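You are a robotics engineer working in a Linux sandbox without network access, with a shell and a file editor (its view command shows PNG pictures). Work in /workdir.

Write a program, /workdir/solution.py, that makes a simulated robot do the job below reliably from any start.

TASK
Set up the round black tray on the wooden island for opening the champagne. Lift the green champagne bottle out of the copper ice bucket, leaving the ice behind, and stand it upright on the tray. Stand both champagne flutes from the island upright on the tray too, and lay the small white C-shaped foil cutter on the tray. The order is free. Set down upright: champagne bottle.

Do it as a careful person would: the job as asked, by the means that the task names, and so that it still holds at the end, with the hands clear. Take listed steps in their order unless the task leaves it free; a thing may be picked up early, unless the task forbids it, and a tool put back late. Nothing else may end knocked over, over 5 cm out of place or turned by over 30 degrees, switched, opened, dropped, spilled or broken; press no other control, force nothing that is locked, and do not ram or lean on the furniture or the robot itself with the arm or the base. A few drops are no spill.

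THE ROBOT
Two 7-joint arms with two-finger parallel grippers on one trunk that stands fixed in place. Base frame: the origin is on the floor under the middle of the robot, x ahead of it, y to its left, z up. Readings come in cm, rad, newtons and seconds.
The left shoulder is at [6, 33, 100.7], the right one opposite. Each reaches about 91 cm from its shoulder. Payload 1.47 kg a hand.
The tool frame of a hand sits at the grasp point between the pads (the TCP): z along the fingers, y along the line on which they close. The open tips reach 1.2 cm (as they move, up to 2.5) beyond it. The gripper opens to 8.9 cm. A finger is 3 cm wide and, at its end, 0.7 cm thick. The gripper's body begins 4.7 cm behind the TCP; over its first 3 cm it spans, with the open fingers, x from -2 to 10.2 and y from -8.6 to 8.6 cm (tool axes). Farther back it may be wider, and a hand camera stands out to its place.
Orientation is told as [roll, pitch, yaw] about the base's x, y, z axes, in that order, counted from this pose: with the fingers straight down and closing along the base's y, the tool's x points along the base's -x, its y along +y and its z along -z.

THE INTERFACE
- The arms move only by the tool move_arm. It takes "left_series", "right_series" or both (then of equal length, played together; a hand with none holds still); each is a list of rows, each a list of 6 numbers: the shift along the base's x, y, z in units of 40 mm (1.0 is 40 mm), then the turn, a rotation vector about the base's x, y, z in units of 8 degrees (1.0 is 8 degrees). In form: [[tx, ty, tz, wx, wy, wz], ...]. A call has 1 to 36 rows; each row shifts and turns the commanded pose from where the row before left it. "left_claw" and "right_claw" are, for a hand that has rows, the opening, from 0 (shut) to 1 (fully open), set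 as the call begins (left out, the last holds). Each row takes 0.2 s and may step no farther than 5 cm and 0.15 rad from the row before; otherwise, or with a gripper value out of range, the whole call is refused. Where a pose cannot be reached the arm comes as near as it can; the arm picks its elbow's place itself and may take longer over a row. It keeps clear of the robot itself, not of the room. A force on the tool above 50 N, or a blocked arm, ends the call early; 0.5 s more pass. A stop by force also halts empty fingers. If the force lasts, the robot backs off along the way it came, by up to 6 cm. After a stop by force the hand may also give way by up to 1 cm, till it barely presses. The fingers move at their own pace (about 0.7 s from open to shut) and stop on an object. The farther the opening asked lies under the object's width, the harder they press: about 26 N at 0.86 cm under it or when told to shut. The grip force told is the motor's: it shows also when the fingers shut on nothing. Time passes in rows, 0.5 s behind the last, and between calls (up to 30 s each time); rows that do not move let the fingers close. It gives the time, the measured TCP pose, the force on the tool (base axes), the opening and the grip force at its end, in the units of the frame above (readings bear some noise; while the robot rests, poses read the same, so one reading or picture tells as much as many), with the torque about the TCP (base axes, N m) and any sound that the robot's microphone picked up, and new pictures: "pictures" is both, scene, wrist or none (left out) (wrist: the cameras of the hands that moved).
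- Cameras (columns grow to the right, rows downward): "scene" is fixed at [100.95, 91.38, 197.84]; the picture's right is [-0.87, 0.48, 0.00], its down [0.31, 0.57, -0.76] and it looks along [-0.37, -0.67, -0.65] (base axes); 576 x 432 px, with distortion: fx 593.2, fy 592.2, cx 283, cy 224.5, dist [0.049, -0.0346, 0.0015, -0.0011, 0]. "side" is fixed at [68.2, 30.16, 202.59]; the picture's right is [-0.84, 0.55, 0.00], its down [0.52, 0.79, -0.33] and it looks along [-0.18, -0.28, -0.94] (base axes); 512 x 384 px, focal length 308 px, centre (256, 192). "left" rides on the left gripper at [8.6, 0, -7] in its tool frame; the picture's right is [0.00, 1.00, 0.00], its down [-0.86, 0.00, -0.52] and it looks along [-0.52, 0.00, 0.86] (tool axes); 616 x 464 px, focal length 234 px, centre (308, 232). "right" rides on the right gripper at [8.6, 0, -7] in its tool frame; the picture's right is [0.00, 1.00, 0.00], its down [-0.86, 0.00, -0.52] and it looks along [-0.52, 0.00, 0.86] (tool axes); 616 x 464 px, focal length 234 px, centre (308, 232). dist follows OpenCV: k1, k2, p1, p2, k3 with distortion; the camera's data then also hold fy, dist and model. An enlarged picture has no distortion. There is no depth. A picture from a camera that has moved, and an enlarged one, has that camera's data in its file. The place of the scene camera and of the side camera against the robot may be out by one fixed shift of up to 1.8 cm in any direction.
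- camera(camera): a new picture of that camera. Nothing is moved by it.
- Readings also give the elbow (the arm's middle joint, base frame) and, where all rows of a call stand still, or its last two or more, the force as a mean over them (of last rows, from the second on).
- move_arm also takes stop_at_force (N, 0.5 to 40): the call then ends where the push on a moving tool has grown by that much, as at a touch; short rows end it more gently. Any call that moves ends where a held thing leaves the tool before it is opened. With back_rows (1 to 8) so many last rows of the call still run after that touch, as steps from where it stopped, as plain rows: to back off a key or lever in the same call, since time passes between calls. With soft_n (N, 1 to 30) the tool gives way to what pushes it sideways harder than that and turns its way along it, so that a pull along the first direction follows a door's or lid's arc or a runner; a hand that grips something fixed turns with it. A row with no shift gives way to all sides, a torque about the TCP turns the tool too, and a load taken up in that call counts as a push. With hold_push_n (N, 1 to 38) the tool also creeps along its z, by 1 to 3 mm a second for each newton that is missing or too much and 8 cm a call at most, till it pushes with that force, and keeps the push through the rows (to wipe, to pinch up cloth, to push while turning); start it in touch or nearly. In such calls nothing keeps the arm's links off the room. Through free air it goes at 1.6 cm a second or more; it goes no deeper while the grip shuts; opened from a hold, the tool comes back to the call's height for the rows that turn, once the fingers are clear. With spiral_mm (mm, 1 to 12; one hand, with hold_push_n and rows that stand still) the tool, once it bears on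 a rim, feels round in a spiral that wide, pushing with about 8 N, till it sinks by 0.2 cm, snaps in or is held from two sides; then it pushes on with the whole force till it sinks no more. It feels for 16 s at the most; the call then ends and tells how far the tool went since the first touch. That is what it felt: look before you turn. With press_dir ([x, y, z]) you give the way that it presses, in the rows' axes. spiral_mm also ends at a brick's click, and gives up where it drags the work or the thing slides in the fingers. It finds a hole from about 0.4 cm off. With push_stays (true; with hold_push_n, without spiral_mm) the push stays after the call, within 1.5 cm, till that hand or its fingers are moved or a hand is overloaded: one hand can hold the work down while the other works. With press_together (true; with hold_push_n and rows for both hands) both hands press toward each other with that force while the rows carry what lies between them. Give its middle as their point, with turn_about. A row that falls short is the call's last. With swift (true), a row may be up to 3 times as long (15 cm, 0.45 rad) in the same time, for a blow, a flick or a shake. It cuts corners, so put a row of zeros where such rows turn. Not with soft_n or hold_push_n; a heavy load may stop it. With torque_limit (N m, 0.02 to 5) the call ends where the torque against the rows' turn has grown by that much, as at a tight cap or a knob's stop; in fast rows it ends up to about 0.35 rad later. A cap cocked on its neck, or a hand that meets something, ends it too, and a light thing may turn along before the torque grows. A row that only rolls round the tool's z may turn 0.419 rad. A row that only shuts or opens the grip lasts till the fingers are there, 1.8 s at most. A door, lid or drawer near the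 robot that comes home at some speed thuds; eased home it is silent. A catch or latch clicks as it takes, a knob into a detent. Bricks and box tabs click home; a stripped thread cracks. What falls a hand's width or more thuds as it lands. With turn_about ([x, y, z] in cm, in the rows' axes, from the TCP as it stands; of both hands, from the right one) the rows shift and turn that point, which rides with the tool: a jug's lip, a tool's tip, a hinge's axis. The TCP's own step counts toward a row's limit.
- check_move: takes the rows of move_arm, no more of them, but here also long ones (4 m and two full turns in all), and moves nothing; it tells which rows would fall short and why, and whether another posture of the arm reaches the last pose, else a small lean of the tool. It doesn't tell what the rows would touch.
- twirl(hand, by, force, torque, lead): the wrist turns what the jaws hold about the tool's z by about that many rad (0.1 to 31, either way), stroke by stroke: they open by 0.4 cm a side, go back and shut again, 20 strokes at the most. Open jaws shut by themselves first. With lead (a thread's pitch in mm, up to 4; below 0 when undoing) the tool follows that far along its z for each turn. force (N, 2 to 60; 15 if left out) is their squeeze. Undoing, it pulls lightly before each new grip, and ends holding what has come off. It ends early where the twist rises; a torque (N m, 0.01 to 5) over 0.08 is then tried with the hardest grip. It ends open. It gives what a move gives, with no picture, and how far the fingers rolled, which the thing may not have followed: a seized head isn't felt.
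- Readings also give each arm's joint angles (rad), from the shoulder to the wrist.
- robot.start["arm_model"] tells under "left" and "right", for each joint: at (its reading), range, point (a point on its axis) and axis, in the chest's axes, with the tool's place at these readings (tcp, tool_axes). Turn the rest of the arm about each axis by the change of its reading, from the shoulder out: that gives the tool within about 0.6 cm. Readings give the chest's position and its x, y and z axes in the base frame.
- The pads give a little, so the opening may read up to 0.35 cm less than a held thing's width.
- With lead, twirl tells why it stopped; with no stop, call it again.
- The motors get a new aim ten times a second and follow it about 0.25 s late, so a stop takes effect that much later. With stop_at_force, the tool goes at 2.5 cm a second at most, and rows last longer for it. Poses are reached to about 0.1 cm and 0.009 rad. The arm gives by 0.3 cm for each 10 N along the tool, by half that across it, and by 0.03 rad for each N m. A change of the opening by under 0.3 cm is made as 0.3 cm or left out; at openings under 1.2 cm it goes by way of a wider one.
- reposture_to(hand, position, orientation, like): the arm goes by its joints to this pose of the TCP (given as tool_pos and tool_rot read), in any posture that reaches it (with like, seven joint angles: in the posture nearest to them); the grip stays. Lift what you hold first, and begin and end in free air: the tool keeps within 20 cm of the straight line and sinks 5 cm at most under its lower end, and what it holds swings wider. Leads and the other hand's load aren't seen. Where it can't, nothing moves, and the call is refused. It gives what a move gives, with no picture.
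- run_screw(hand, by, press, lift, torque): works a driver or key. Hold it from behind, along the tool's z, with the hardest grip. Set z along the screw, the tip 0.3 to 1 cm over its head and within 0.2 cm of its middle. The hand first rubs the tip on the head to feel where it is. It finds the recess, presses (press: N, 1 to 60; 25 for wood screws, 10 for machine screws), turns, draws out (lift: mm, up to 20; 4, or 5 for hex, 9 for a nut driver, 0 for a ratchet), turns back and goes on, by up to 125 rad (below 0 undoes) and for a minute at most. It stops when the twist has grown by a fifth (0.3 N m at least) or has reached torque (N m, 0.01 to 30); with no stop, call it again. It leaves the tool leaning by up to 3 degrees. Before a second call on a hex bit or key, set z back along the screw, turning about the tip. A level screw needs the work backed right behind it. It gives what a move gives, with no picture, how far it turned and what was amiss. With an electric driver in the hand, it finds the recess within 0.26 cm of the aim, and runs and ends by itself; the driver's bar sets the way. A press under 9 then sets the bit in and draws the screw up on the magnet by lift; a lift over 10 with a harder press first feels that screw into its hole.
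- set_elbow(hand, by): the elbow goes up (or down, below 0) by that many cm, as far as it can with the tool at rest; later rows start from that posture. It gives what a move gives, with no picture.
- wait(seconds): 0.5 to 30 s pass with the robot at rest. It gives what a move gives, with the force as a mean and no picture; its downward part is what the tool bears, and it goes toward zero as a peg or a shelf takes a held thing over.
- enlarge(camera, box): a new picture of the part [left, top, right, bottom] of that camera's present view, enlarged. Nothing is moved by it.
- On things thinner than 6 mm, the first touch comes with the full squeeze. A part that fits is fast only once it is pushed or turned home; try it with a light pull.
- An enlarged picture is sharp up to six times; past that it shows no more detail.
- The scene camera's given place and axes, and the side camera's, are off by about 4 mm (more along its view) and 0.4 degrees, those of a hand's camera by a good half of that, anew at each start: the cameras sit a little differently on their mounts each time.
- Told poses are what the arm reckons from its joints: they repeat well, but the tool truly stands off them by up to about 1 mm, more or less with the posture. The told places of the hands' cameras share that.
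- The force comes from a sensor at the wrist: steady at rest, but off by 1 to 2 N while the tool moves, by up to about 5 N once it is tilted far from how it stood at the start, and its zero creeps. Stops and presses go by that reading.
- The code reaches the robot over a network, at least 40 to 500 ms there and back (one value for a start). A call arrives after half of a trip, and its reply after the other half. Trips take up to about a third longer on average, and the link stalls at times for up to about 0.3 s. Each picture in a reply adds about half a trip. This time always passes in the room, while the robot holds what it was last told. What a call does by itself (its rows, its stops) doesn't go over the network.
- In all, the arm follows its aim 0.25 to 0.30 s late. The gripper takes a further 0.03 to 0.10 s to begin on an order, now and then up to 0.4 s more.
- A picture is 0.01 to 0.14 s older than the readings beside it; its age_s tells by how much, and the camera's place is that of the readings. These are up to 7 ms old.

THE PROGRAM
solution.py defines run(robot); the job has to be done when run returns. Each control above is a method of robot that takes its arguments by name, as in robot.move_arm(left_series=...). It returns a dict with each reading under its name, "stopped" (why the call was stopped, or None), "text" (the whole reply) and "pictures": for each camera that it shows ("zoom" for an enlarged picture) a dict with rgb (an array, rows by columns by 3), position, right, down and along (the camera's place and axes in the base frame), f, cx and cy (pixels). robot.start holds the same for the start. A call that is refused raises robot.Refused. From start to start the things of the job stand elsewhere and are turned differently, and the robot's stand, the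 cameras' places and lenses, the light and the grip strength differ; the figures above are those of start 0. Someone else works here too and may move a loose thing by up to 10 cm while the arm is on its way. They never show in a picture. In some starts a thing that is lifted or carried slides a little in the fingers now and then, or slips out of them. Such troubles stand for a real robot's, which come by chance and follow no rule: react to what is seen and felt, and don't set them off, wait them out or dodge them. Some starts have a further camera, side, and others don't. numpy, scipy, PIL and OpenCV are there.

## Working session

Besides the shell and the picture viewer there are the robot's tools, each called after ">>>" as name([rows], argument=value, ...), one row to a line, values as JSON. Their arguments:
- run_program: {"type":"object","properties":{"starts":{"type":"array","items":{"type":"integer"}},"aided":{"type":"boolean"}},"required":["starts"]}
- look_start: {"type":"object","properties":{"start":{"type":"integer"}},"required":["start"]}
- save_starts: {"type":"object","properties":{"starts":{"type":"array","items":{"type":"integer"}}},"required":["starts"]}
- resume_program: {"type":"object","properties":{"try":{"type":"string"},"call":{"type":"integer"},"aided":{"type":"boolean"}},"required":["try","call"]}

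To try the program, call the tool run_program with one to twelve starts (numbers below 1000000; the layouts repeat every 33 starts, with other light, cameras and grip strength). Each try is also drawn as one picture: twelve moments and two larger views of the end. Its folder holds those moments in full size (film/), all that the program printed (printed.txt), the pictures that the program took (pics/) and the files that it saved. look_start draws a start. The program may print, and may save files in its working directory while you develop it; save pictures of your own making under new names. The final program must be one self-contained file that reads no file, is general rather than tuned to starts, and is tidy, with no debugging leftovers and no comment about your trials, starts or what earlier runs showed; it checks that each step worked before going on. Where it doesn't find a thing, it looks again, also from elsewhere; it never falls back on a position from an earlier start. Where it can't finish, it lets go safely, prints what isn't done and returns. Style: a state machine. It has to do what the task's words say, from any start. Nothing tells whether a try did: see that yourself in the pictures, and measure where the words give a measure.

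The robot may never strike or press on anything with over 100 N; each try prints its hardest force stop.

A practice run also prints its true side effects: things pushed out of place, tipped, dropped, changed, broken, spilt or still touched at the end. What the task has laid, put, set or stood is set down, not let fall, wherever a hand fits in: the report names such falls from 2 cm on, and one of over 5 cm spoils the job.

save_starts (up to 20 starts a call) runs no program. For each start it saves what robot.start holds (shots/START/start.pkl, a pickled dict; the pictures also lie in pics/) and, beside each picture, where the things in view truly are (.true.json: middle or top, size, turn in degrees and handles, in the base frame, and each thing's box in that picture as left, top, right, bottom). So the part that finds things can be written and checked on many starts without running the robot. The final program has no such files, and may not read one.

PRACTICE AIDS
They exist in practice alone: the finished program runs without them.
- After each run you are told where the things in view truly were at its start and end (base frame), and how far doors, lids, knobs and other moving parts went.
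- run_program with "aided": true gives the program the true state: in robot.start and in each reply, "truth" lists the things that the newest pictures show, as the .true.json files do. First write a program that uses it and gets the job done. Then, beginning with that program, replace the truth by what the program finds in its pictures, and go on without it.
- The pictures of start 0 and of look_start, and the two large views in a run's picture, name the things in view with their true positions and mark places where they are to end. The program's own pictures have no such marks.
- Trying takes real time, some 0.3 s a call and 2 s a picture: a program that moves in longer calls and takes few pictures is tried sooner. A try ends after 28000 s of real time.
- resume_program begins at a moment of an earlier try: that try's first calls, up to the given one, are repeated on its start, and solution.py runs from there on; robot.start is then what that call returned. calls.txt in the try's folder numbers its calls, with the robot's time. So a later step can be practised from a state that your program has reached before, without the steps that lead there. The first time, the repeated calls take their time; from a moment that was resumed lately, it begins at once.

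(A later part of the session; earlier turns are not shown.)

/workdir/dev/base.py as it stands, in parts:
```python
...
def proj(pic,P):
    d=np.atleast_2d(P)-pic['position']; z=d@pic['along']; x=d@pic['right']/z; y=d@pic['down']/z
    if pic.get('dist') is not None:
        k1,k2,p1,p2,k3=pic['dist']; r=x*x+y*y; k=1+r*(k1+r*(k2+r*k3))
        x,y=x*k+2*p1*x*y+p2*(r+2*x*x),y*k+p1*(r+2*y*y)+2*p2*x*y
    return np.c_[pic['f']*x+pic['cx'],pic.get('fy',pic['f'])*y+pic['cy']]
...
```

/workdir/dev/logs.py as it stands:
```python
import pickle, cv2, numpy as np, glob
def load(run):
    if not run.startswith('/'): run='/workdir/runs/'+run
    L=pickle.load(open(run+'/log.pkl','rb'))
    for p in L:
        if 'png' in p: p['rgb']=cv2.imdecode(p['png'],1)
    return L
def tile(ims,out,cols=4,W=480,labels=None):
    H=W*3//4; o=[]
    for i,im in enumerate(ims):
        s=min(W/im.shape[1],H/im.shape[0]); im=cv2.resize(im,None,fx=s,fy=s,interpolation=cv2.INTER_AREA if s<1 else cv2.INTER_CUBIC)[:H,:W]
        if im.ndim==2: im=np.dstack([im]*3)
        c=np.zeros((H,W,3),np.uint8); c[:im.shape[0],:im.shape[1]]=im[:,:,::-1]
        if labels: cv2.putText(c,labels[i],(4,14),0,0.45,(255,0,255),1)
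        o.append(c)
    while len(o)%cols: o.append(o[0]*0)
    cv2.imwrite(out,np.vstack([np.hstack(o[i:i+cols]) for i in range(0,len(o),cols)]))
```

```bash
cd /workdir; for s in 1 2 7 16 27 30; do echo "=== $s"; grep -v "^  plan\|travel room\|elbow" runs/009_start$s/debug.txt | grep "bottle\|touch" | grep -v "^LOST\|flute" | head -16 | sed 's/ q=\[[^]]*\]//; s/the force on the tool changed by as much.*//' | cut -c1-230; done
```

```text
=== 1
  [bottle standoff] t=20.3 r p=[47.71, -37.92, 124.31] F=[-1.2, -0.8, 0.3] T=[0.02, 0.02, 0.14] gap=8.87 g=0.0 
  [bottle around] t=22.9 r p=[56.74, -38.95, 122.43] F=[-0.8, -1.0, 0.1] T=[0.02, 0.0, 0.15] gap=8.87 g=0.0 
  [bottle grip] t=25.2 r p=[56.73, -38.93, 122.45] F=[-1.0, -1.3, 2.6] T=[0.04, 0.0, 0.17] gap=3.6 g=20.0 
  [bottle lift] t=30.0 r p=[56.75, -38.95, 139.29] F=[-1.0, -0.9, -12.5] T=[0.01, 0.03, 0.15] gap=3.37 g=20.2 
  INHAND bottle lift [ 0.35  0.15 -1.29] tilt 1
  [bottle carry] t=35.9 r p=[66.57, -9.66, 139.36] F=[-1.0, -0.6, -12.5] T=[0.03, -0.06, 0.09] gap=3.37 g=0.4 
  [bottle carry] t=39.7 r p=[66.38, -9.63, 117.11] F=[-0.5, -0.8, -12.7] T=[0.03, -0.11, 0.11] gap=3.31 g=19.6 
  INHAND bottle carry [-0.68 -0.17 -1.81] tilt 5
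  [bottle down] t=43.1 r p=[66.5, -9.71, 115.3] F=[-0.3, -0.4, -5.7] T=[0.11, -0.17, 0.09] gap=3.31 g=20.3 ["stopped in row 12 (right hand): 
  touch at 1.5403992007614704
  [bottle down] t=44.5 r p=[66.52, -9.68, 115.3] F=[-1.2, -0.7, -4.0] T=[0.02, -0.04, 0.09] gap=3.31 g=19.7 
  [bottle down] t=45.9 r p=[66.49, -9.69, 115.3] F=[-1.7, -0.7, 2.8] T=[0.01, -0.06, 0.06] gap=3.31 g=19.1 
  [bottle down] t=48.9 r p=[66.44, -9.67, 115.46] F=[-1.1, 1.2, 1.5] T=[0.01, 0.07, 0.02] gap=8.87 g=0.0 
  [bottle placed] t=51.3 r p=[57.84, -12.26, 116.96] F=[-2.1, -1.7, 0.1] T=[0.05, -0.03, 0.21] gap=8.87 g=0.0 ['heard: pop']
MOVED bottle placed bottle [66.81 -9.58 88.4 ] [59.6 -7.  88.4] tilt 0
  touch at 0.13767876330247475
=== 2
  [bottle standoff] t=20.7 r p=[47.85, -37.92, 124.23] F=[6.4, -2.6, 1.7] T=[0.1, 0.39, 0.24] gap=8.88 g=0.0 
  [bottle around] t=23.3 r p=[56.83, -38.99, 122.48] F=[6.3, -2.4, 1.9] T=[0.1, 0.41, 0.21] gap=8.88 g=0.1 
  [bottle grip] t=25.6 r p=[56.78, -38.97, 122.47] F=[5.8, -2.0, 2.1] T=[0.08, 0.43, 0.22] gap=3.55 g=28.3 
  [bottle lift] t=30.5 r p=[56.84, -39.0, 139.43] F=[6.3, -1.9, -11.0] T=[0.1, 0.49, 0.15] gap=3.36 g=27.6 
  INHAND bottle lift [ 0.56  0.   -1.23] tilt 2
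  [bottle carry] t=36.6 r p=[66.51, -9.54, 139.49] F=[6.2, -3.3, -10.6] T=[0.0, 0.47, 0.72] gap=3.36 g=28.1 
  [bottle carry] t=40.4 r p=[66.49, -9.68, 117.18] F=[6.1, -3.1, -10.7] T=[0.01, 0.46, 0.7] gap=3.36 g=27.7 
  INHAND bottle carry [ 0.11  0.18 -1.28] tilt 1
  [bottle down] t=44.4 r p=[66.5, -9.66, 114.91] F=[6.6, -2.2, -3.1] T=[0.02, 0.4, 0.72] gap=3.36 g=28.0 ["stopped in row 13 (right hand): 
  touch at 1.1503992007614698
  [bottle down] t=45.8 r p=[66.54, -9.67, 114.91] F=[6.0, -1.8, -0.8] T=[-0.01, 0.55, 0.69] gap=3.36 g=27.7 
  [bottle down] t=47.3 r p=[66.54, -9.62, 114.9] F=[5.8, -1.2, 5.3] T=[-0.06, 0.54, 0.68] gap=3.36 g=27.6 
  [bottle down] t=50.8 r p=[66.51, -9.46, 114.8] F=[7.0, -2.7, -5.6] T=[-0.29, 0.21, 0.69] gap=8.88 g=0.0 
  [bottle placed] t=53.9 r p=[57.83, -12.07, 116.21] F=[5.3, -2.1, 2.5] T=[0.04, 0.44, 0.77] gap=8.88 g=0.5 
MOVED bottle placed bottle [66.81 -9.58 88.4 ] [59.4 -8.  88.3] tilt 3
  touch at 0.017678763302484413
=== 7
  [bottle standoff] t=18.2 r p=[43.12, -36.43, 124.25] F=[-1.6, 0.3, -0.2] T=[-0.01, -0.12, 0.04] gap=8.88 g=0.0 
  [bottle around] t=20.4 r p=[51.82, -38.91, 122.39] F=[-1.8, 0.8, -0.5] T=[-0.04, -0.17, -0.02] gap=8.88 g=0.0 
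  [bottle grip] t=22.4 r p=[51.79, -38.94, 122.42] F=[-2.0, 0.8, -0.3] T=[-0.03, -0.18, -0.02] gap=3.48 g=27.7 
  [bottle lift] t=26.8 r p=[51.77, -38.86, 139.36] F=[-2.0, 0.3, -13.1] T=[-0.13, -0.08, 0.05] gap=3.48 g=27.7 ['heard: pop, thud, thud']
  INHAND bottle lift [ 0.53  0.46 -5.36] tilt 3
  [bottle lost] t=29.4 r p=[51.88, -38.9, 139.33] F=[-1.7, 0.3, -0.2] T=[-0.01, -0.12, 0.04] gap=8.88 g=0.1 ['heard: thud']
  [bottle lost] t=31.7 r p=[43.13, -36.41, 141.32] F=[-1.7, 0.4, 0.2] T=[0.01, -0.08, 0.02] gap=8.88 g=0.1 
MOVED bottle lost bottle [ 52.1 -39.   97. ] [ 54.4 -33.2  95.2] tilt 23
  [bottle standoff] t=35.7 r p=[45.5, -30.36, 122.59] F=[-1.7, 0.4, -0.2] T=[-0.02, -0.12, 0.03] gap=8.88 g=0.0 
MOVED bottle standoff bottle [ 54.4 -33.2  95.2] [ 54.4 -33.2  95.2] tilt 23
  [bottle around] t=37.9 r p=[54.09, -33.17, 120.53] F=[-2.5, 0.9, -0.6] T=[-0.05, -0.16, 0.03] gap=8.88 g=0.5 
MOVED bottle around bottle [ 54.4 -33.2  95.2] [ 55.9 -34.   94.9] tilt 21
  [bottle around] t=40.0 r p=[45.53, -30.4, 122.57] F=[-1.4, 0.4, -0.4] T=[-0.02, -0.14, 0.02] gap=8.88 g=0.1 
  [bottle standoff] t=41.6 r p=[46.74, -32.45, 122.27] F=[-1.7, 0.6, -0.1] T=[-0.03, -0.11, -0.05] gap=8.88 g=0.2 
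MOVED bottle standoff bottle [ 55.9 -34.   94.9] [ 55.8 -34.   94.9] tilt 21
  [bottle around] t=44.0 r p=[55.47, -33.91, 120.3] F=[-2.4, 1.2, 0.1] T=[-0.02, -0.13, -0.03] gap=8.88 g=0.4 
=== 16
  [bottle standoff] t=19.8 r p=[46.37, -35.43, 126.2] F=[-0.1, 0.5, -0.4] T=[-0.04, -0.05, -0.07] gap=8.89 g=0.0 ['the right forearm leant on something, up to 34 N', 'stops so far: 1', 'stopped in row 11 (right hand): the arm was 
  [bottle around] t=23.0 r p=[52.8, -37.75, 123.8] F=[-0.4, 0.5, -0.2] T=[-0.03, -0.04, -0.08] gap=8.89 g=0.1 ['the right forearm leant on something, up to 34 N', 'stops so far: 2', 'stopped in row 7 (right hand): the arm was bloc
  [bottle grip] t=25.1 r p=[52.79, -37.76, 123.81] F=[-0.3, 0.3, -0.3] T=[-0.02, -0.06, -0.05] gap=2.27 g=0.1 ['stops so far: 2']
  [bottle lift] t=28.9 r p=[56.85, -38.91, 139.32] F=[-0.7, 0.7, -0.8] T=[-0.05, -0.12, -0.08] gap=2.27 g=0.0 ['heard: pop, thud, thud', 'stops so far: 2']
  INHAND bottle lift [  0.75   0.01 -17.02] tilt 0
  [bottle lost] t=31.0 r p=[56.85, -38.93, 139.3] F=[-0.3, 0.1, -0.6] T=[-0.03, -0.1, -0.03] gap=8.89 g=0.0 ['stops so far: 2']
  [bottle lost] t=34.1 r p=[47.91, -37.96, 141.28] F=[-0.2, 0.2, -0.8] T=[-0.02, -0.13, -0.02] gap=8.89 g=0.0 ['stops so far: 2']
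MOVED bottle lost bottle [ 57.1 -39.   97. ] [ 57.6 -38.9  97. ] tilt 0
  [bottle standoff] t=38.6 r p=[48.47, -37.9, 124.3] F=[-0.2, 0.6, -0.5] T=[-0.02, -0.08, -0.08] gap=8.89 g=0.0 ['stops so far: 2']
  [bottle around] t=41.1 r p=[57.27, -38.81, 122.43] F=[-0.1, -0.3, -0.8] T=[-0.02, -0.11, 0.04] gap=8.89 g=0.0 ['stops so far: 2']
  [bottle grip] t=43.5 r p=[57.27, -38.84, 122.44] F=[-0.3, -1.1, -0.1] T=[0.0, -0.13, 0.05] gap=3.56 g=28.0 ['stops so far: 2']
  [bottle lift] t=48.4 r p=[57.24, -38.83, 139.33] F=[-0.2, 0.2, -13.1] T=[0.02, -0.05, -0.03] gap=3.56 g=27.2 ['stops so far: 2']
  INHAND bottle lift [ 0.46  0.03 -0.23] tilt 1
  [bottle carry] t=53.5 r p=[66.54, -9.64, 139.3] F=[-0.1, -0.4, -13.5] T=[0.01, -0.07, 0.03] gap=3.56 g=27.5 ['stops so far: 2']
  [bottle carry] t=57.3 r p=[66.46, -9.61, 117.28] F=[-0.6, -0.2, -13.3] T=[0.01, -0.04, 0.01] gap=3.53 g=28.2 ['stops so far: 2']
  INHAND bottle carry [ 0.24  0.21 -0.28] tilt 0
=== 27
  [bottle standoff] t=18.5 r p=[42.42, -27.31, 131.12] F=[-0.4, 0.1, -0.2] T=[-0.05, -0.05, 0.0] gap=8.88 g=0.1 ['the right forearm leant on something, up to 49 N', 'stops so far: 1', 'stopped in row 7 (right hand): the arm was bl
  [bottle around] t=21.2 r p=[46.68, -29.1, 128.43] F=[-0.2, 0.1, 0.1] T=[-0.05, 0.01, -0.03] gap=8.88 g=0.0 ['the right forearm leant on something, up to 25 N', 'stops so far: 2', 'stopped in row 6 (right hand): the arm was block
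  [bottle grip] t=23.2 r p=[46.69, -29.12, 128.41] F=[-0.2, 0.2, 0.0] T=[-0.06, -0.01, -0.03] gap=2.28 g=0.0 ['stops so far: 2']
  [bottle lift] t=26.7 r p=[56.77, -33.97, 139.45] F=[-0.3, 0.9, -0.2] T=[-0.08, -0.04, -0.13] gap=2.28 g=0.0 ['stops so far: 2']
  INHAND bottle lift [  0.33  -0.03 -17.15] tilt 0
  [bottle lost] t=28.7 r p=[56.76, -33.98, 139.45] F=[-0.3, 0.4, -0.2] T=[-0.06, -0.04, -0.06] gap=8.88 g=0.0 ['stops so far: 2']
  [bottle lost] t=30.8 r p=[51.96, -33.78, 140.54] F=[-0.2, 0.7, -0.2] T=[-0.08, -0.03, -0.11] gap=8.88 g=0.1 ['the right forearm leant on something, up to 13 N', 'stops so far: 3', 'stopped in row 5 (right hand): the arm was bloc
  [bottle standoff] t=34.8 r p=[47.76, -33.81, 124.34] F=[-0.3, 0.4, 0.4] T=[-0.06, 0.05, -0.06] gap=8.88 g=0.1 ['stops so far: 3']
  [bottle around] t=37.0 r p=[56.9, -34.02, 122.34] F=[-0.5, 0.5, 0.2] T=[-0.07, 0.01, -0.08] gap=8.88 g=0.0 ['stops so far: 3']
  [bottle grip] t=39.1 r p=[56.86, -34.02, 122.35] F=[-0.8, 0.6, 0.4] T=[-0.08, 0.01, -0.03] gap=3.6 g=26.6 ['stops so far: 3']
  [bottle lift] t=43.5 r p=[56.85, -33.99, 139.38] F=[0.4, 0.5, -12.7] T=[-0.09, 0.0, -0.09] gap=3.6 g=26.8 ['stops so far: 3']
  INHAND bottle lift [ 0.25  0.09 -0.08] tilt 1
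  [bottle carry] t=48.0 r p=[67.18, -4.78, 139.42] F=[-0.7, 0.2, -12.8] T=[-0.07, -0.05, -0.06] gap=3.6 g=26.9 ['stops so far: 3']
  [bottle carry] t=51.0 r p=[67.03, -4.81, 117.24] F=[-0.2, 0.4, -12.4] T=[0.02, 0.05, -0.02] gap=3.52 g=26.7 ['stops so far: 3']
  INHAND bottle carry [ 0.07  0.01 -0.64] tilt 0
  [bottle down] t=55.0 r p=[67.05, -4.86, 114.29] F=[-1.4, -0.2, -6.0] T=[-0.02, 0.02, -0.02] gap=3.52 g=26.7 ['stops so far: 3', "stopped in row 16 (right hand): 
=== 30
  [bottle standoff] t=18.3 r p=[36.08, -26.92, 138.04] F=[-0.1, -0.1, 0.2] T=[-0.02, -0.01, -0.02] gap=8.88 g=0.1 ['the right forearm leant on something, up to 54 N', 'hardest press of base, trunk or arm so far: 54 N', 'stops so f
  [bottle around] t=22.4 r p=[41.38, -28.36, 134.69] F=[0.0, -0.3, 0.1] T=[0.01, 0.0, -0.03] gap=8.88 g=0.1 ['right hand out of reach, approached as far as the arm can: row 15 (row 15: the arm is stretched; short by 0.4 cm and 0.0
  [bottle around] t=23.2 r p=[41.33, -28.34, 134.7] F=[-0.1, 0.0, 0.2] T=[-0.04, -0.01, -0.03] gap=8.88 g=0.3 ['right hand out of reach, approached as far as the arm can: row 1 (row 1: the arm is stretched; short by 0.5 cm and 0.0
  [bottle grip] t=25.1 r p=[41.31, -28.35, 134.68] F=[0.1, -0.1, 0.1] T=[-0.01, 0.01, -0.02] gap=2.28 g=0.1 ['hardest press of base, trunk or arm so far: 54 N', 'stops so far: 3']
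  [bottle lift] t=26.8 r p=[41.31, -28.33, 134.57] F=[0.1, -0.1, 0.0] T=[-0.02, 0.03, -0.02] gap=2.28 g=0.0 ['right hand out of reach, approached as far as the arm can: row 3 (row 3: the arm is stretched; short by 0.4 cm and 0.052
  [bottle lift] t=27.7 r p=[41.34, -28.3, 134.52] F=[0.1, -0.2, 0.3] T=[-0.03, 0.0, -0.01] gap=2.28 g=0.1 ['right hand out of reach, approached as far as the arm can: row 1 (row 1: the arm is stretched; short by 0.3 cm and 0.052 r
  INHAND bottle lift [ 20.76  -5.7  -12.22] tilt 0
  [bottle lost] t=29.8 r p=[41.33, -28.3, 134.53] F=[0.1, -0.1, 0.2] T=[-0.04, 0.01, -0.01] gap=8.83 g=0.1 ['hardest press of base, trunk or arm so far: 54 N', 'stops so far: 3']
  [bottle lost] t=31.3 r p=[41.33, -28.3, 134.53] F=[0.2, -0.1, 0.1] T=[-0.04, 0.01, 0.01] gap=8.83 g=0.0 ['right hand out of reach, approached as far as the arm can: row 1 (row 1: the arm is stretched; short by 0.7 cm and 0.0 rad
  [bottle standoff] t=40.4 r p=[23.08, -18.88, 126.75] F=[-0.2, -0.1, -0.2] T=[-0.02, -0.01, 0.01] gap=8.83 g=0.2 ["right hand out of reach, approached as far as the arm can: row 31 (row 31: the arm would meet the robot's body; sh
  [bottle standoff] t=41.3 r p=[23.05, -18.87, 126.74] F=[-0.1, 0.1, -0.1] T=[-0.04, -0.01, 0.01] gap=8.83 g=0.1 ["right hand out of reach, approached as far as the arm can: row 1 (row 1: the arm would meet the robot's body; short
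  [bottle around] t=42.4 r p=[23.05, -18.87, 126.74] F=[-0.3, 0.1, -0.3] T=[-0.05, -0.01, 0.03] gap=8.83 g=0.1 ["right hand out of reach, approached as far as the arm can: row 1 (row 1: the arm would meet the robot's body; short b
  [bottle grip] t=44.5 r p=[23.05, -18.87, 126.74] F=[-0.1, 0.0, -0.1] T=[-0.03, -0.01, 0.01] gap=2.23 g=0.1 ['hardest press of base, trunk or arm so far: 54 N', 'stops so far: 3']
  [bottle lift] t=45.6 r p=[23.05, -18.87, 126.74] F=[-0.2, 0.1, -0.1] T=[-0.03, -0.01, 0.01] gap=2.23 g=0.1 ["right hand out of reach, approached as far as the arm can: row 1 (row 1: the arm would meet the robot's body; short by 
  INHAND bottle lift [ 39.05 -15.13  -4.44] tilt 0
  [bottle lost] t=47.7 r p=[23.05, -18.87, 126.74] F=[-0.2, 0.2, -0.1] T=[-0.04, -0.01, 0.02] gap=8.88 g=0.1 ['hardest press of base, trunk or arm so far: 54 N', 'stops so far: 3']
```

```bash
cd /workdir; for s in 16 27 30 2; do echo "=== $s"; head -14 runs/009_start$s/debug.txt | grep " r p=\|elbow\|plan\|travel" | sed 's/F=.*q=/q=/' | cut -c1-260; done; python3 -c "
import sys; sys.path.insert(0,'dev')
from logs import *
ims=[];lab=[]
for s in (1,2,7,16):
    L=load('009_start%d'%s)
    sel=[(i,p) for i,p in enumerate(L) if p['tag'].startswith('bottle') and p['cam']=='right' and 'standoff' not in p['tag'] and 'around' not in p['tag']][:5]
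    ims+=[p['rgb'] for i,p in sel]; lab+=[f\"{s} {i} {p['tag']}\" for i,p in sel]
tile(ims,'/tmp/v/a.png',5,380,lab)
"
```

```text
=== 16
  [unfold] t=2.5 r p=[32.98, -30.03, 131.06] q=[ 0.7  -0.36 -0.35  1.3  -0.14  2.18 -2.84] 
  [unfold] t=9.7 r p=[36.01, -28.05, 137.97] q=[ 0.2  -0.93 -0.08  1.99  0.15  1.13 -0.23] 
  [survey2] t=14.1 r p=[36.01, -19.95, 138.98] q=[-0.45 -0.77  0.57  1.58 -0.08  1.5   0.61] 
  plan bottle [ 56.81 -38.97 122.36  -0.12   0.2 ] cost 0.0 room 6.6 stretch 31.8
  plan bottle [ 56.81 -38.97 122.36  -0.12   0.2 ] cost 0.0 room 6.6 stretch 31.8
  elbow off [-2.02  8.29 -2.98]
  elbow now [ 5.56 -6.62  1.5 ] [ 0.74 -0.45  0.18  1.52 -0.8   1.79  1.11] None
  travel room 6.0 hazard 0.0 [ 39.94 -25.96 134.14  -0.37   0.53  43.91 -31.94 129.25  -0.24   0.37] [ 47.87 -37.92 124.36  -0.12   0.2 ]
  [bottle standoff] t=19.8 r p=[46.37, -35.43, 126.2] q=[ 0.79 -1.1  -0.45  2.49 -1.45  0.8   1.1 ] ['the right forearm leant on something, up to 34 N', 'stops so far: 1', 'stopped in row 11 (right hand): the arm was blocked; the commanded pose is now the meas
  [bottle around] t=23.0 r p=[52.8, -37.75, 123.8] q=[ 0.8  -0.92 -0.68  2.41 -1.71  0.54  1.26] ['the right forearm leant on something, up to 34 N', 'stops so far: 2', 'stopped in row 7 (right hand): the arm was blocked (forearm on something outside); the com
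  [bottle grip] t=25.1 r p=[52.79, -37.76, 123.81] q=[ 0.8  -0.92 -0.68  2.41 -1.71  0.54  1.26] ['stops so far: 2']
=== 27
  [unfold] t=3.0 r p=[32.95, -30.0, 131.01] q=[ 0.59 -0.35 -0.28  1.31 -0.12  2.17 -2.88] 
  [unfold] t=10.0 r p=[35.92, -28.08, 138.01] q=[ 0.12 -0.92 -0.06  1.99  0.21  1.14 -0.28] 
  [survey2] t=13.4 r p=[36.08, -19.88, 138.99] q=[-0.53 -0.81  0.58  1.58 -0.02  1.49  0.57] 
  plan bottle [ 56.81 -33.99 122.36  -0.02   0.2 ] cost 0.9 room 6.6 stretch 31.5
  plan bottle [ 56.81 -33.99 122.36  -0.02   0.2 ] cost 0.9 room 6.6 stretch 31.5
  elbow off [-1.94  9.71 -3.63]
  elbow now [ 4.66 -5.99  1.37] [ 0.64 -0.46  0.23  1.53 -0.76  1.76  1.09] None
  travel room 6.0 hazard 0.0 [ 39.94 -24.57 134.08  -0.34   0.53  43.88 -29.19 129.22  -0.18   0.37] [ 47.81 -33.82 124.36  -0.02   0.2 ]
  [bottle standoff] t=18.5 r p=[42.42, -27.31, 131.12] q=[ 0.68 -0.88 -0.08  2.24 -0.97  1.07  1.  ] ['the right forearm leant on something, up to 49 N', 'stops so far: 1', 'stopped in row 7 (right hand): the arm was blocked (forearm on something outside); the
  [bottle around] t=21.2 r p=[46.68, -29.1, 128.43] q=[ 0.6  -0.87 -0.2   2.35 -1.07  0.78  1.01] ['the right forearm leant on something, up to 25 N', 'stops so far: 2', 'stopped in row 6 (right hand): the arm was blocked (forearm on something outside); the co
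  [bottle grip] t=23.2 r p=[46.69, -29.12, 128.41] q=[ 0.6  -0.87 -0.2   2.35 -1.07  0.78  1.01] ['stops so far: 2']
=== 30
  [unfold] t=3.1 r p=[32.94, -29.94, 130.99] q=[-0.76 -0.41  0.48  1.3   0.23  2.2   2.96] 
  [unfold] t=10.3 r p=[35.87, -28.07, 137.97] q=[ 0.09 -0.92 -0.05  1.99  0.24  1.15 -0.3 ] 
  [survey2] t=14.5 r p=[35.97, -27.02, 138.1] q=[ 0.53 -0.72 -0.45  1.72  0.47  1.5  -0.89] ['the right forearm leant on something, up to 32 N', 'hardest press of base, trunk or arm so far: 32 N', 'stops so far: 1', 'stopped in row 9 (right hand): the arm was 
  [survey2] t=15.7 r p=[36.02, -26.8, 138.05] q=[ 0.62 -0.67 -0.53  1.66  0.5   1.59 -0.98] ['the right forearm leant on something, up to 17 N', 'hardest press of base, trunk or arm so far: 32 N', 'stops so far: 2', 'stopped in row 3 (right hand): the arm was 
  plan bottle [ 61.81 -33.99 122.36  -0.02   0.2 ] cost 0.6 room 6.6 stretch 35.7
  plan bottle [ 61.81 -33.99 122.36  -0.02   0.2 ] cost 0.6 room 6.6 stretch 35.7
  elbow off [ 0.03 -0.89 -0.44]
  travel room 6.0 hazard 0.0 [ 28.18 -28.72 124.37  -3.21   0.55  35.49 -32.44 124.36  -1.98   0.58] [ 52.81 -33.83 124.36  -0.02   0.2 ]
  [bottle standoff] t=18.3 r p=[36.08, -26.92, 138.04] q=[ 0.57 -0.65 -0.52  1.65  0.54  1.61 -1.  ] ['the right forearm leant on something, up to 54 N', 'hardest press of base, trunk or arm so far: 54 N', 'stops so far: 3', 'stopped in row 1 (right hand): the
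  [bottle around] t=22.4 r p=[41.38, -28.36, 134.69] q=[ 2.56 -0.79 -1.73  0.36  0.44  2.51 -1.15] ['right hand out of reach, approached as far as the arm can: row 15 (row 15: the arm is stretched; short by 0.4 cm and 0.07 rad)', 'hardest press of base, trunk 
=== 2
  [unfold] t=2.8 r p=[32.97, -30.0, 130.95] q=[ 0.56 -0.35 -0.27  1.31 -0.11  2.17 -2.89] 
  [unfold] t=10.0 r p=[35.96, -27.98, 137.96] q=[ 0.1  -0.92 -0.05  1.98  0.24  1.15 -0.3 ] 
  [survey2] t=14.5 r p=[35.97, -19.98, 139.02] q=[-0.55 -0.81  0.58  1.58 -0.01  1.5   0.56] 
  plan bottle [ 56.81 -38.97 122.36  -0.12   0.2 ] cost 0.0 room 6.6 stretch 31.8
  plan bottle [ 56.81 -38.97 122.36  -0.12   0.2 ] cost 0.0 room 6.6 stretch 31.8
  elbow off [-1.87 10.11 -3.79]
  elbow now [ 4.24 -5.49  1.3 ] [ 0.58 -0.47  0.26  1.53 -0.74  1.75  1.07] None
  travel room 6.0 hazard 0.0 [ 39.95 -25.99 134.13  -0.38   0.53  43.91 -31.95 129.24  -0.25   0.37] [ 47.87 -37.92 124.36  -0.12   0.2 ]
  [bottle standoff] t=20.7 r p=[47.85, -37.92, 124.23] q=[ 0.65 -1.07 -0.58  2.54 -1.61  0.49  1.14] 
  [bottle around] t=23.3 r p=[56.83, -38.99, 122.48] q=[ 0.85 -0.77 -0.82  2.31 -1.91  0.39  1.43] 
  [bottle grip] t=25.6 r p=[56.78, -38.97, 122.47] q=[ 0.85 -0.77 -0.82  2.31 -1.91  0.39  1.43] 
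```

View /tmp/v/a.png

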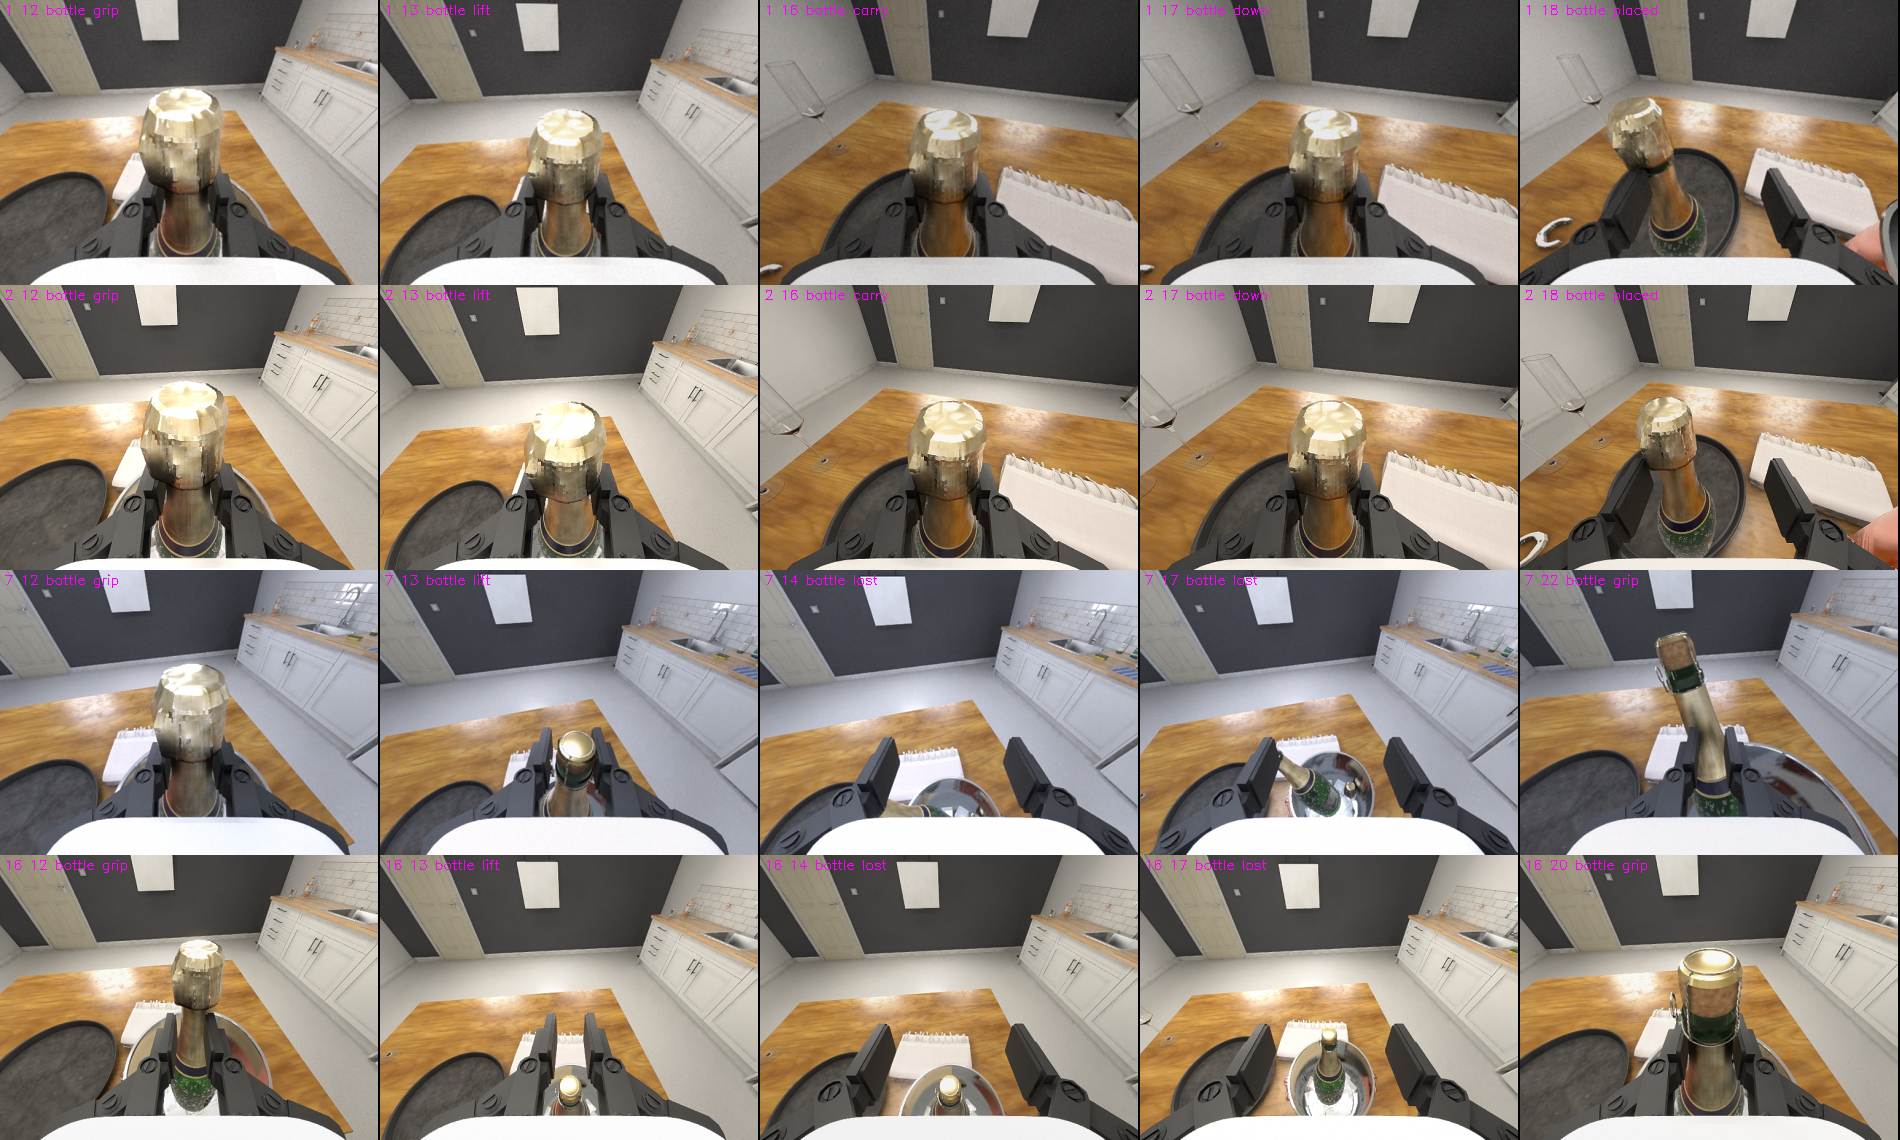

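```bash
cd /workdir; for d in runs/008_* runs/009_*; do f=$d/debug.txt; [ -f $f ] || f=$d/printed.txt; echo -n "$(basename $d) g=$(grep -m1 'bottle grip' $f | sed 's/.* g=\([0-9.]*\).*/\1/'): "; grep INHAND $f | sed 's/  INHAND //; s/\[.* \(-\?[0-9.]*\) *\] tilt/\1 t/; s/bottle/B/; s/flute/F/; s/cutter/C/; s/ lift/l/; s/ carry/c/; s/ t /°/' | tr '\n' '|' ; echo; done; for s in 3 31; do echo "=== $s"; grep -v "^  plan\|elbow" runs/009_start$s/debug.txt | grep -B9 -m1 "^LOST" | sed 's/ q=\[[^]]*\]//; s/the force on the tool changed by as much.*//' | cut -c1-420; done
```

```text
008_start11 g=27.9: Bl -0.61°1|Bc -1.11°1|Fl -4.67°1|Fl -0.39°1|Fc -0.58°0|Cl -0.06°1|Cc -0.16°1|Fl -0.28°0|Fc -1.12°0|
008_start23 g=19.5: Bl -1.27°1|Bc -1.25°1|Fl -0.25°1|Fc -0.41°0|Fl -0.27°0|Fc -0.28°0|Cl -0.11°1|Cc °0|
008_start4 g=27.6: Bl -0.19°0|Bc -0.24°0|Fl -0.37°0|Fc -0.33°1|Fl -0.41°1|Fc -0.32°0|Cl -0.11°1|Cc 0.04°1|
009_start1 g=20.0: Bl -1.29°1|Bc -1.81°5|Fl -0.35°0|Fc -0.43°1|Fl -0.28°0|Fc -0.71°0|Cl -0.02°0|Cc -0.04°0|
009_start10 g=28.3: Bl -0.19°0|Bc -0.32°1|Fl -0.34°0|Fc -0.36°0|Fl -0.25°1|Fc -0.11°0|Cl -0.03°1|Cc 0.02°0|
009_start13 g=27.7: Bl -0.17°0|Bc -0.21°0|Fl °0|Fc -0.32°0|Fl -0.27°0|Fc -0.39°0|Cl -0.03°0|Cc 0.01°1|
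009_start16 g=0.1: Bl -17.02°0|Bl -0.23°1|Bc -0.28°0|Fl -0.29°0|Fc -0.31°0|Fl -0.31°1|Fc -0.27°0|Cl -0.04°0|Cc 0.08°0|
009_start2 g=28.3: Bl -1.23°2|Bc -1.28°1|Fl -0.34°0|Fc -0.34°0|Cl 0.01°1|Cc 0.05°1|Fl -0.38°0|Fc -0.23°0|
009_start27 g=0.0: Bl -17.15°0|Bl -0.08°1|Bc -0.64°0|Cl 0.05°0|Cc 0.01°0|Fl °0|Fc -0.28°0|Fl -0.39°0|Fc -0.42°1|
009_start28 g=28.1: Bl °1|Bc -0.55°1|Fl -0.41°0|Fc -0.39°0|Fl -0.38°0|Fc -0.46°1|Cl °0|Cc °0|
009_start3 g=27.8: Bl °1|Bc -0.79°1|Fl -2.75°0|Fc -2.45°23|Cl 0.02°1|Cc -0.05°1|Fl -0.16°1|Fc °3|Fl -4.06°0|Fl -0.13°1|Fc °1|
009_start30 g=0.1: Bl -12.22°0|Bl -4.44°0|Bl -4.65°0|Cl 0.08°0|Cc 0.05°0|Fl -0.27°0|Fc -0.83°1|Fl -0.67°1|Fc -0.55°0|
009_start31 g=28.2: Bl -0.68°2|Bc -1.46°2|Fl -2.33°0|Fc °22|Cl -0.01°1|Cc °0|Fl -4.29°1|Fl -0.14°0|Fc °1|Fl -2.95°0|Fc -3.37°6|
009_start5 g=23.3: Bl -1.25°2|Bc -1.22°2|Cl 0.01°1|Cc -0.01°1|Fl °0|Fc -0.33°0|Fl -0.26°0|Fc -0.27°0|
009_start7 g=27.7: Bl -5.36°3|Bl -17.01°20|Cl -0.04°0|Cc -0.13°1|Fl -0.28°1|Fc -0.29°0|Fl -0.17°0|Fc -0.17°0|
=== 3
  [flute standoff] t=54.1 l p=[53.41, 22.54, 119.52] F=[0.0, 0.0, 0.0] T=[0.02, 0.0, 0.01] gap=8.89 g=0.2 
  [flute around] t=56.6 l p=[58.78, 21.26, 113.25] F=[0.0, -0.3, -0.5] T=[0.01, -0.06, 0.04] gap=8.89 g=0.1 
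  [flute grip] t=58.6 l p=[58.76, 21.27, 113.28] F=[0.2, -0.2, 0.0] T=[0.01, -0.07, 0.07] gap=5.58 g=28.2 
  [flute lift] t=60.9 l p=[58.74, 21.35, 117.45] F=[0.0, 0.0, -2.1] T=[0.0, -0.06, 0.01] gap=5.38 g=25.8 
  INHAND flute lift [ 0.36 -0.15 -2.75] tilt 0
  place [ 78.06  -5.61 113.62  -0.89   0.45] room 4.3 stretch 60.8
  travel room 5.9 hazard 0.2 [ 65.18  12.36 117.45  -0.45   0.45  71.62   3.37 117.45  -0.67   0.45] [ 78.06  -5.61 117.45  -0.89   0.45]
  [flute carry] t=66.0 l p=[78.08, -5.71, 117.55] F=[-0.2, -0.2, -2.3] T=[-0.09, -0.1, 0.05] gap=5.34 g=25.3 
  INHAND flute carry [-2.28  3.51 -2.45] tilt 23
LOST flute flute carry [{'name': 'champagne bottle', 'centre': [66.8, -14.1, 103.4], 'size': [8.8, 8.8, 30.0], 'yaw': 121.0, 'tilt': 0, 'foot_top_z': [88.4, 118.4]}, {'name': 'round tray', 'centre': [69.0, -5.0, 89.2], 'size': [35.0, 35.0, 2.4], 'yaw': 90.0, 'tilt': 0, 'foot_top_z': [88.0, 90.4]}, {'name': 'foil cutter', 'centre': [60.8, 31.2, 88.6], 'size': [5.6, 3.5, 1.1], 'yaw': -84.0, 'tilt': 0, 'foot_top_z': [88
=== 31
  [flute standoff] t=52.9 l p=[65.21, 24.26, 118.75] F=[2.6, 1.0, 2.8] T=[0.03, 0.59, -0.28] gap=8.87 g=0.1 
  [flute around] t=55.0 l p=[71.68, 23.38, 113.23] F=[2.7, 1.3, 3.1] T=[0.02, 0.64, -0.31] gap=8.87 g=0.1 
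  [flute grip] t=56.8 l p=[71.65, 23.47, 113.24] F=[2.6, 1.2, 2.7] T=[0.07, 0.58, -0.29] gap=5.71 g=27.8 
  [flute lift] t=58.5 l p=[71.64, 23.3, 117.43] F=[2.9, 0.9, 1.2] T=[0.04, 0.59, -0.27] gap=5.57 g=27.9 
  INHAND flute lift [ 0.56  0.   -2.33] tilt 0
  place [ 83.03  -5.33 113.57  -0.76   0.35] room 3.6 stretch 63.2
  travel room 5.1 hazard 0.9 [ 74.78  15.31 117.43  -0.37   0.35  76.    13.38 117.43  -0.38   0.35] [ 83.03  -5.33 117.43  -0.76   0.35]
  [flute carry] t=62.7 l p=[83.06, -5.31, 117.5] F=[1.5, 0.8, 0.3] T=[0.14, 0.27, -0.29] gap=5.39 g=26.4 
  INHAND flute carry [-2.76  3.21 -2.3 ] tilt 22
LOST flute flute carry [{'name': 'champagne bottle', 'centre': [71.2, -16.4, 103.4], 'size': [8.8, 8.8, 30.0], 'yaw': 131.0, 'tilt': 0, 'foot_top_z': [88.4, 118.4]}, {'name': 'round tray', 'centre': [72.0, -7.3, 89.2], 'size': [35.0, 35.0, 2.4], 'yaw': 98.0, 'tilt': 0, 'foot_top_z': [88.0, 90.4]}, {'name': 'foil cutter', 'centre': [57.1, 18.5, 88.6], 'size': [5.6, 3.5, 1.1], 'yaw': 117.0, 'tilt': 0, 'foot_top_z': [88
```

```bash
cd /workdir; python3 -c "
import sys; sys.path.insert(0,'dev')
from logs import *
ims=[];lab=[]
for s in (30,27,16):
    L=load('009_start%d'%s)
    sel=[(i,p) for i,p in enumerate(L) if p['cam'] in ('scene','side') and p['tag']=='survey']
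    ims+=[p['rgb'] for i,p in sel]; lab+=[f\"{s} {i} {p['tag']}\" for i,p in sel]
tile(ims,'/tmp/v/a.png',3,640,lab)
"; ls runs/009_start30 runs/009_start30/film; python3 -c "
import json; d=json.load(open('/workdir/shots/30/pics/000_side.true.json')); print([ (t['name'],t.get('centre')) for t in (d if isinstance(d,list) else d['things'])])"
```

```text
runs/009_start30:
calls.txt
debug.txt
film
film.png
log.pkl
pics
printed.txt
solution.py

runs/009_start30/film:
00_0s.png
01_11s.png
02_28s.png
03_40s.png
04_55s.png
05_64s.png
06_76s.png
07_90s.png
08_109s.png
09_123s.png
10_138s.png
11_139s.png
[('champagne bottle', [62.1, -34.0, 112.0]), ('round tray', [74.0, 5.0, 89.2]), ('foil cutter', [54.8, 19.3, 88.6]), ('champagne flute', [73.2, 36.5, 102.3]), ('champagne flute', [85.2, 33.1, 102.3]), ('left bucket ring handle', [61.3, -46.5, 103.3]), ('foil hood', [62.6, -33.9, 127.3]), ('ice cube', [57.1, -37.7, 94.8]), ('ice cube', [62.4, -40.7, 94.8]), ('ice cube', [60.5, -36.8, 94.8]), ('ice cube', [56.0, -34.1, 93.6]), ('copper ice bucket', [62.2, -34.3, 99.3]), ('foil cutter jaw', [57.8, 18.9, 88.6]), ('ice cube', [66.0, -39.6, 93.7])]
```

View /tmp/v/a.png

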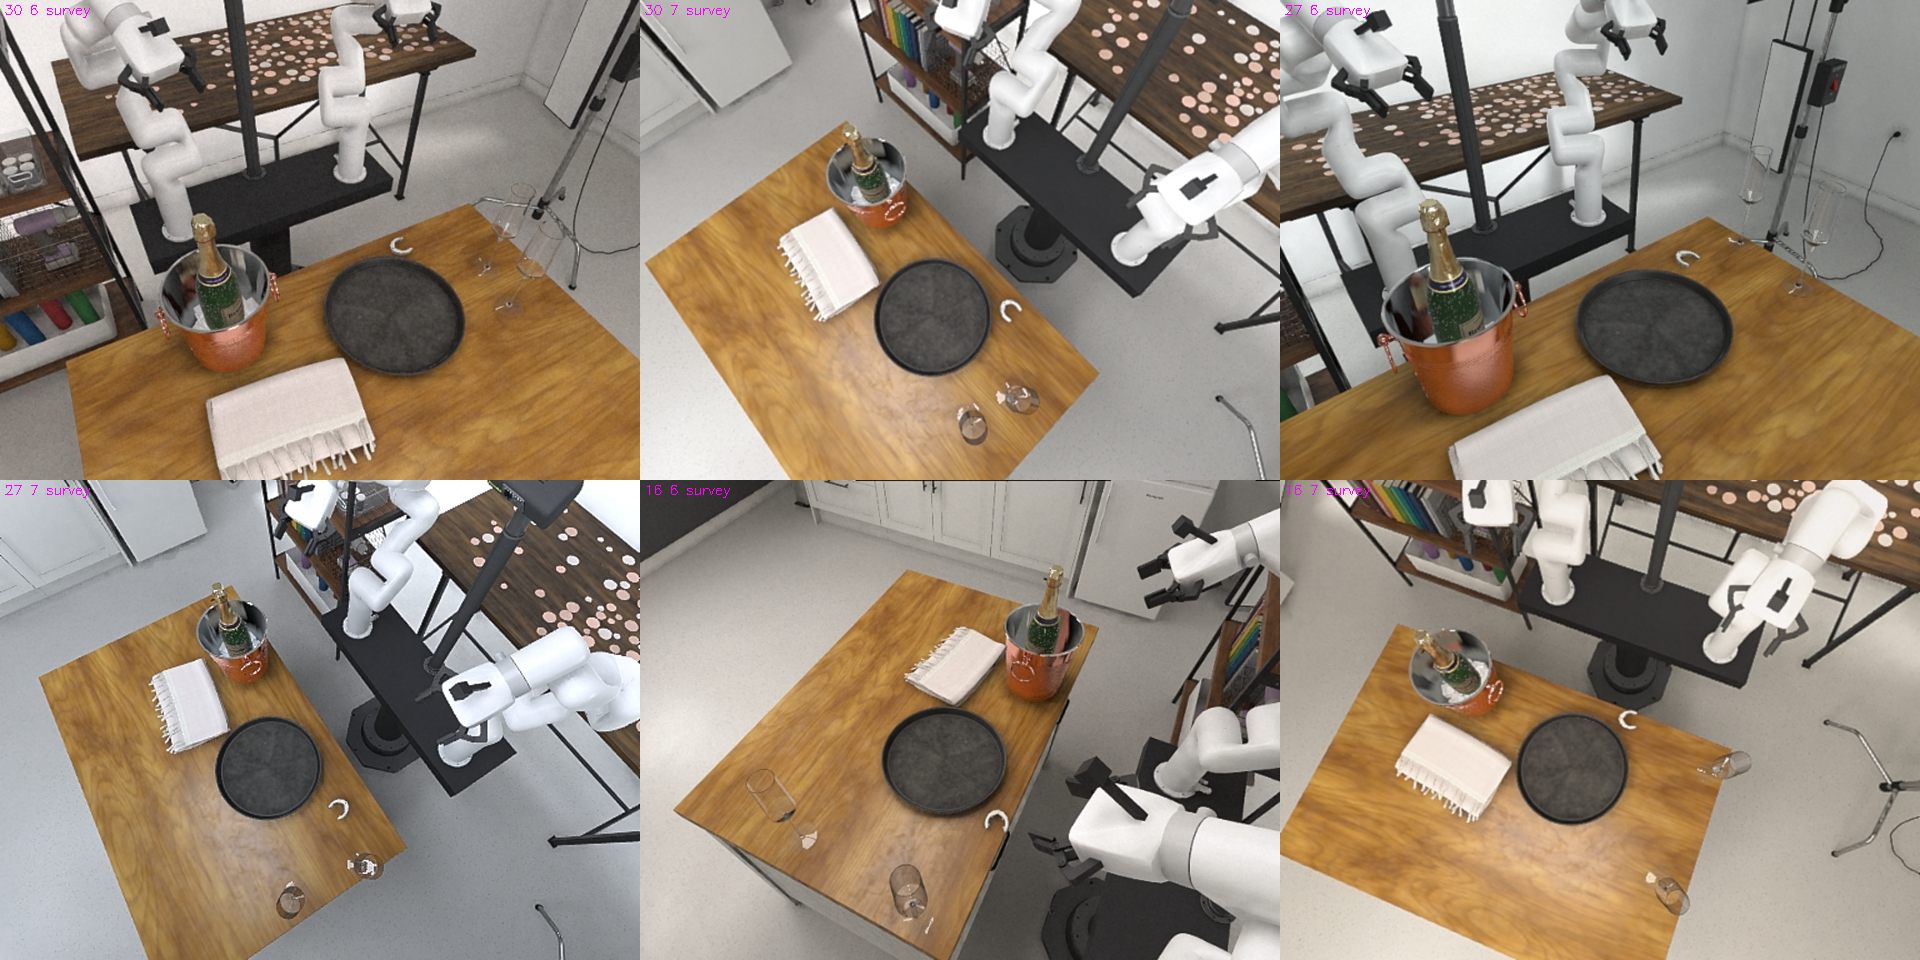

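```bash
cd /workdir; head -22 runs/009_start7/calls.txt | cut -c1-150; cat > /tmp/shelf.py <<'E'
import sys; sys.path.insert(0,'/workdir/dev')
from logs import *; from base import *
ims=[];lab=[]
for s,tray in ((30,(74,5)),(27,(69,5)),(16,(69,0)),(10,(64,-5)),(3,(69,-5)),(31,(74,-5))):
    L=load('009_start%d'%s)
    for p in L:
        if p['cam'] in('scene','side') and p['tag']=='survey':
            im=cv2.resize(p['rgb'],None,fx=2,fy=2)
            for (dx,dy),c in (((-85,-50),(255,0,0)),((-90,-55),(0,255,0)),((-90,-50),(0,0,255)),((-85,-55),(255,255,0))):
                P=np.array([[tray[0]+dx,tray[1]+dy,z] for z in np.arange(0,170,10)]); uv=proj(p,P)*2
                for u in uv: cv2.circle(im,tuple(int(v) for v in np.clip(u,-9999,9999)),3,c,-1)
            ims.append(im); lab.append(f"{s} {p['cam']}")
tile([ims[i] for i in (0,1,2,3,5,7)],'/tmp/v/a.png',3,660,[lab[i] for i in (0,1,2,3,5,7)])
E
python3 /tmp/shelf.py
```

```text
1 2.8 s move_arm
2 9.9 s move_arm
3 10.0 s camera
4 10.2 s camera
5 10.3 s camera
6 10.5 s camera
7 13.2 s move_arm
8 13.3 s camera
9 13.5 s camera
10 15.5 s set_elbow
11 18.2 s move_arm
12 18.3 s camera
13 20.4 s move_arm
14 20.6 s camera
15 22.4 s move_arm
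16 22.5 s camera
17 26.8 s move_arm
18 26.9 s camera
19 29.4 s move_arm
20 29.5 s camera
21 29.6 s camera
22 29.8 s camera
```

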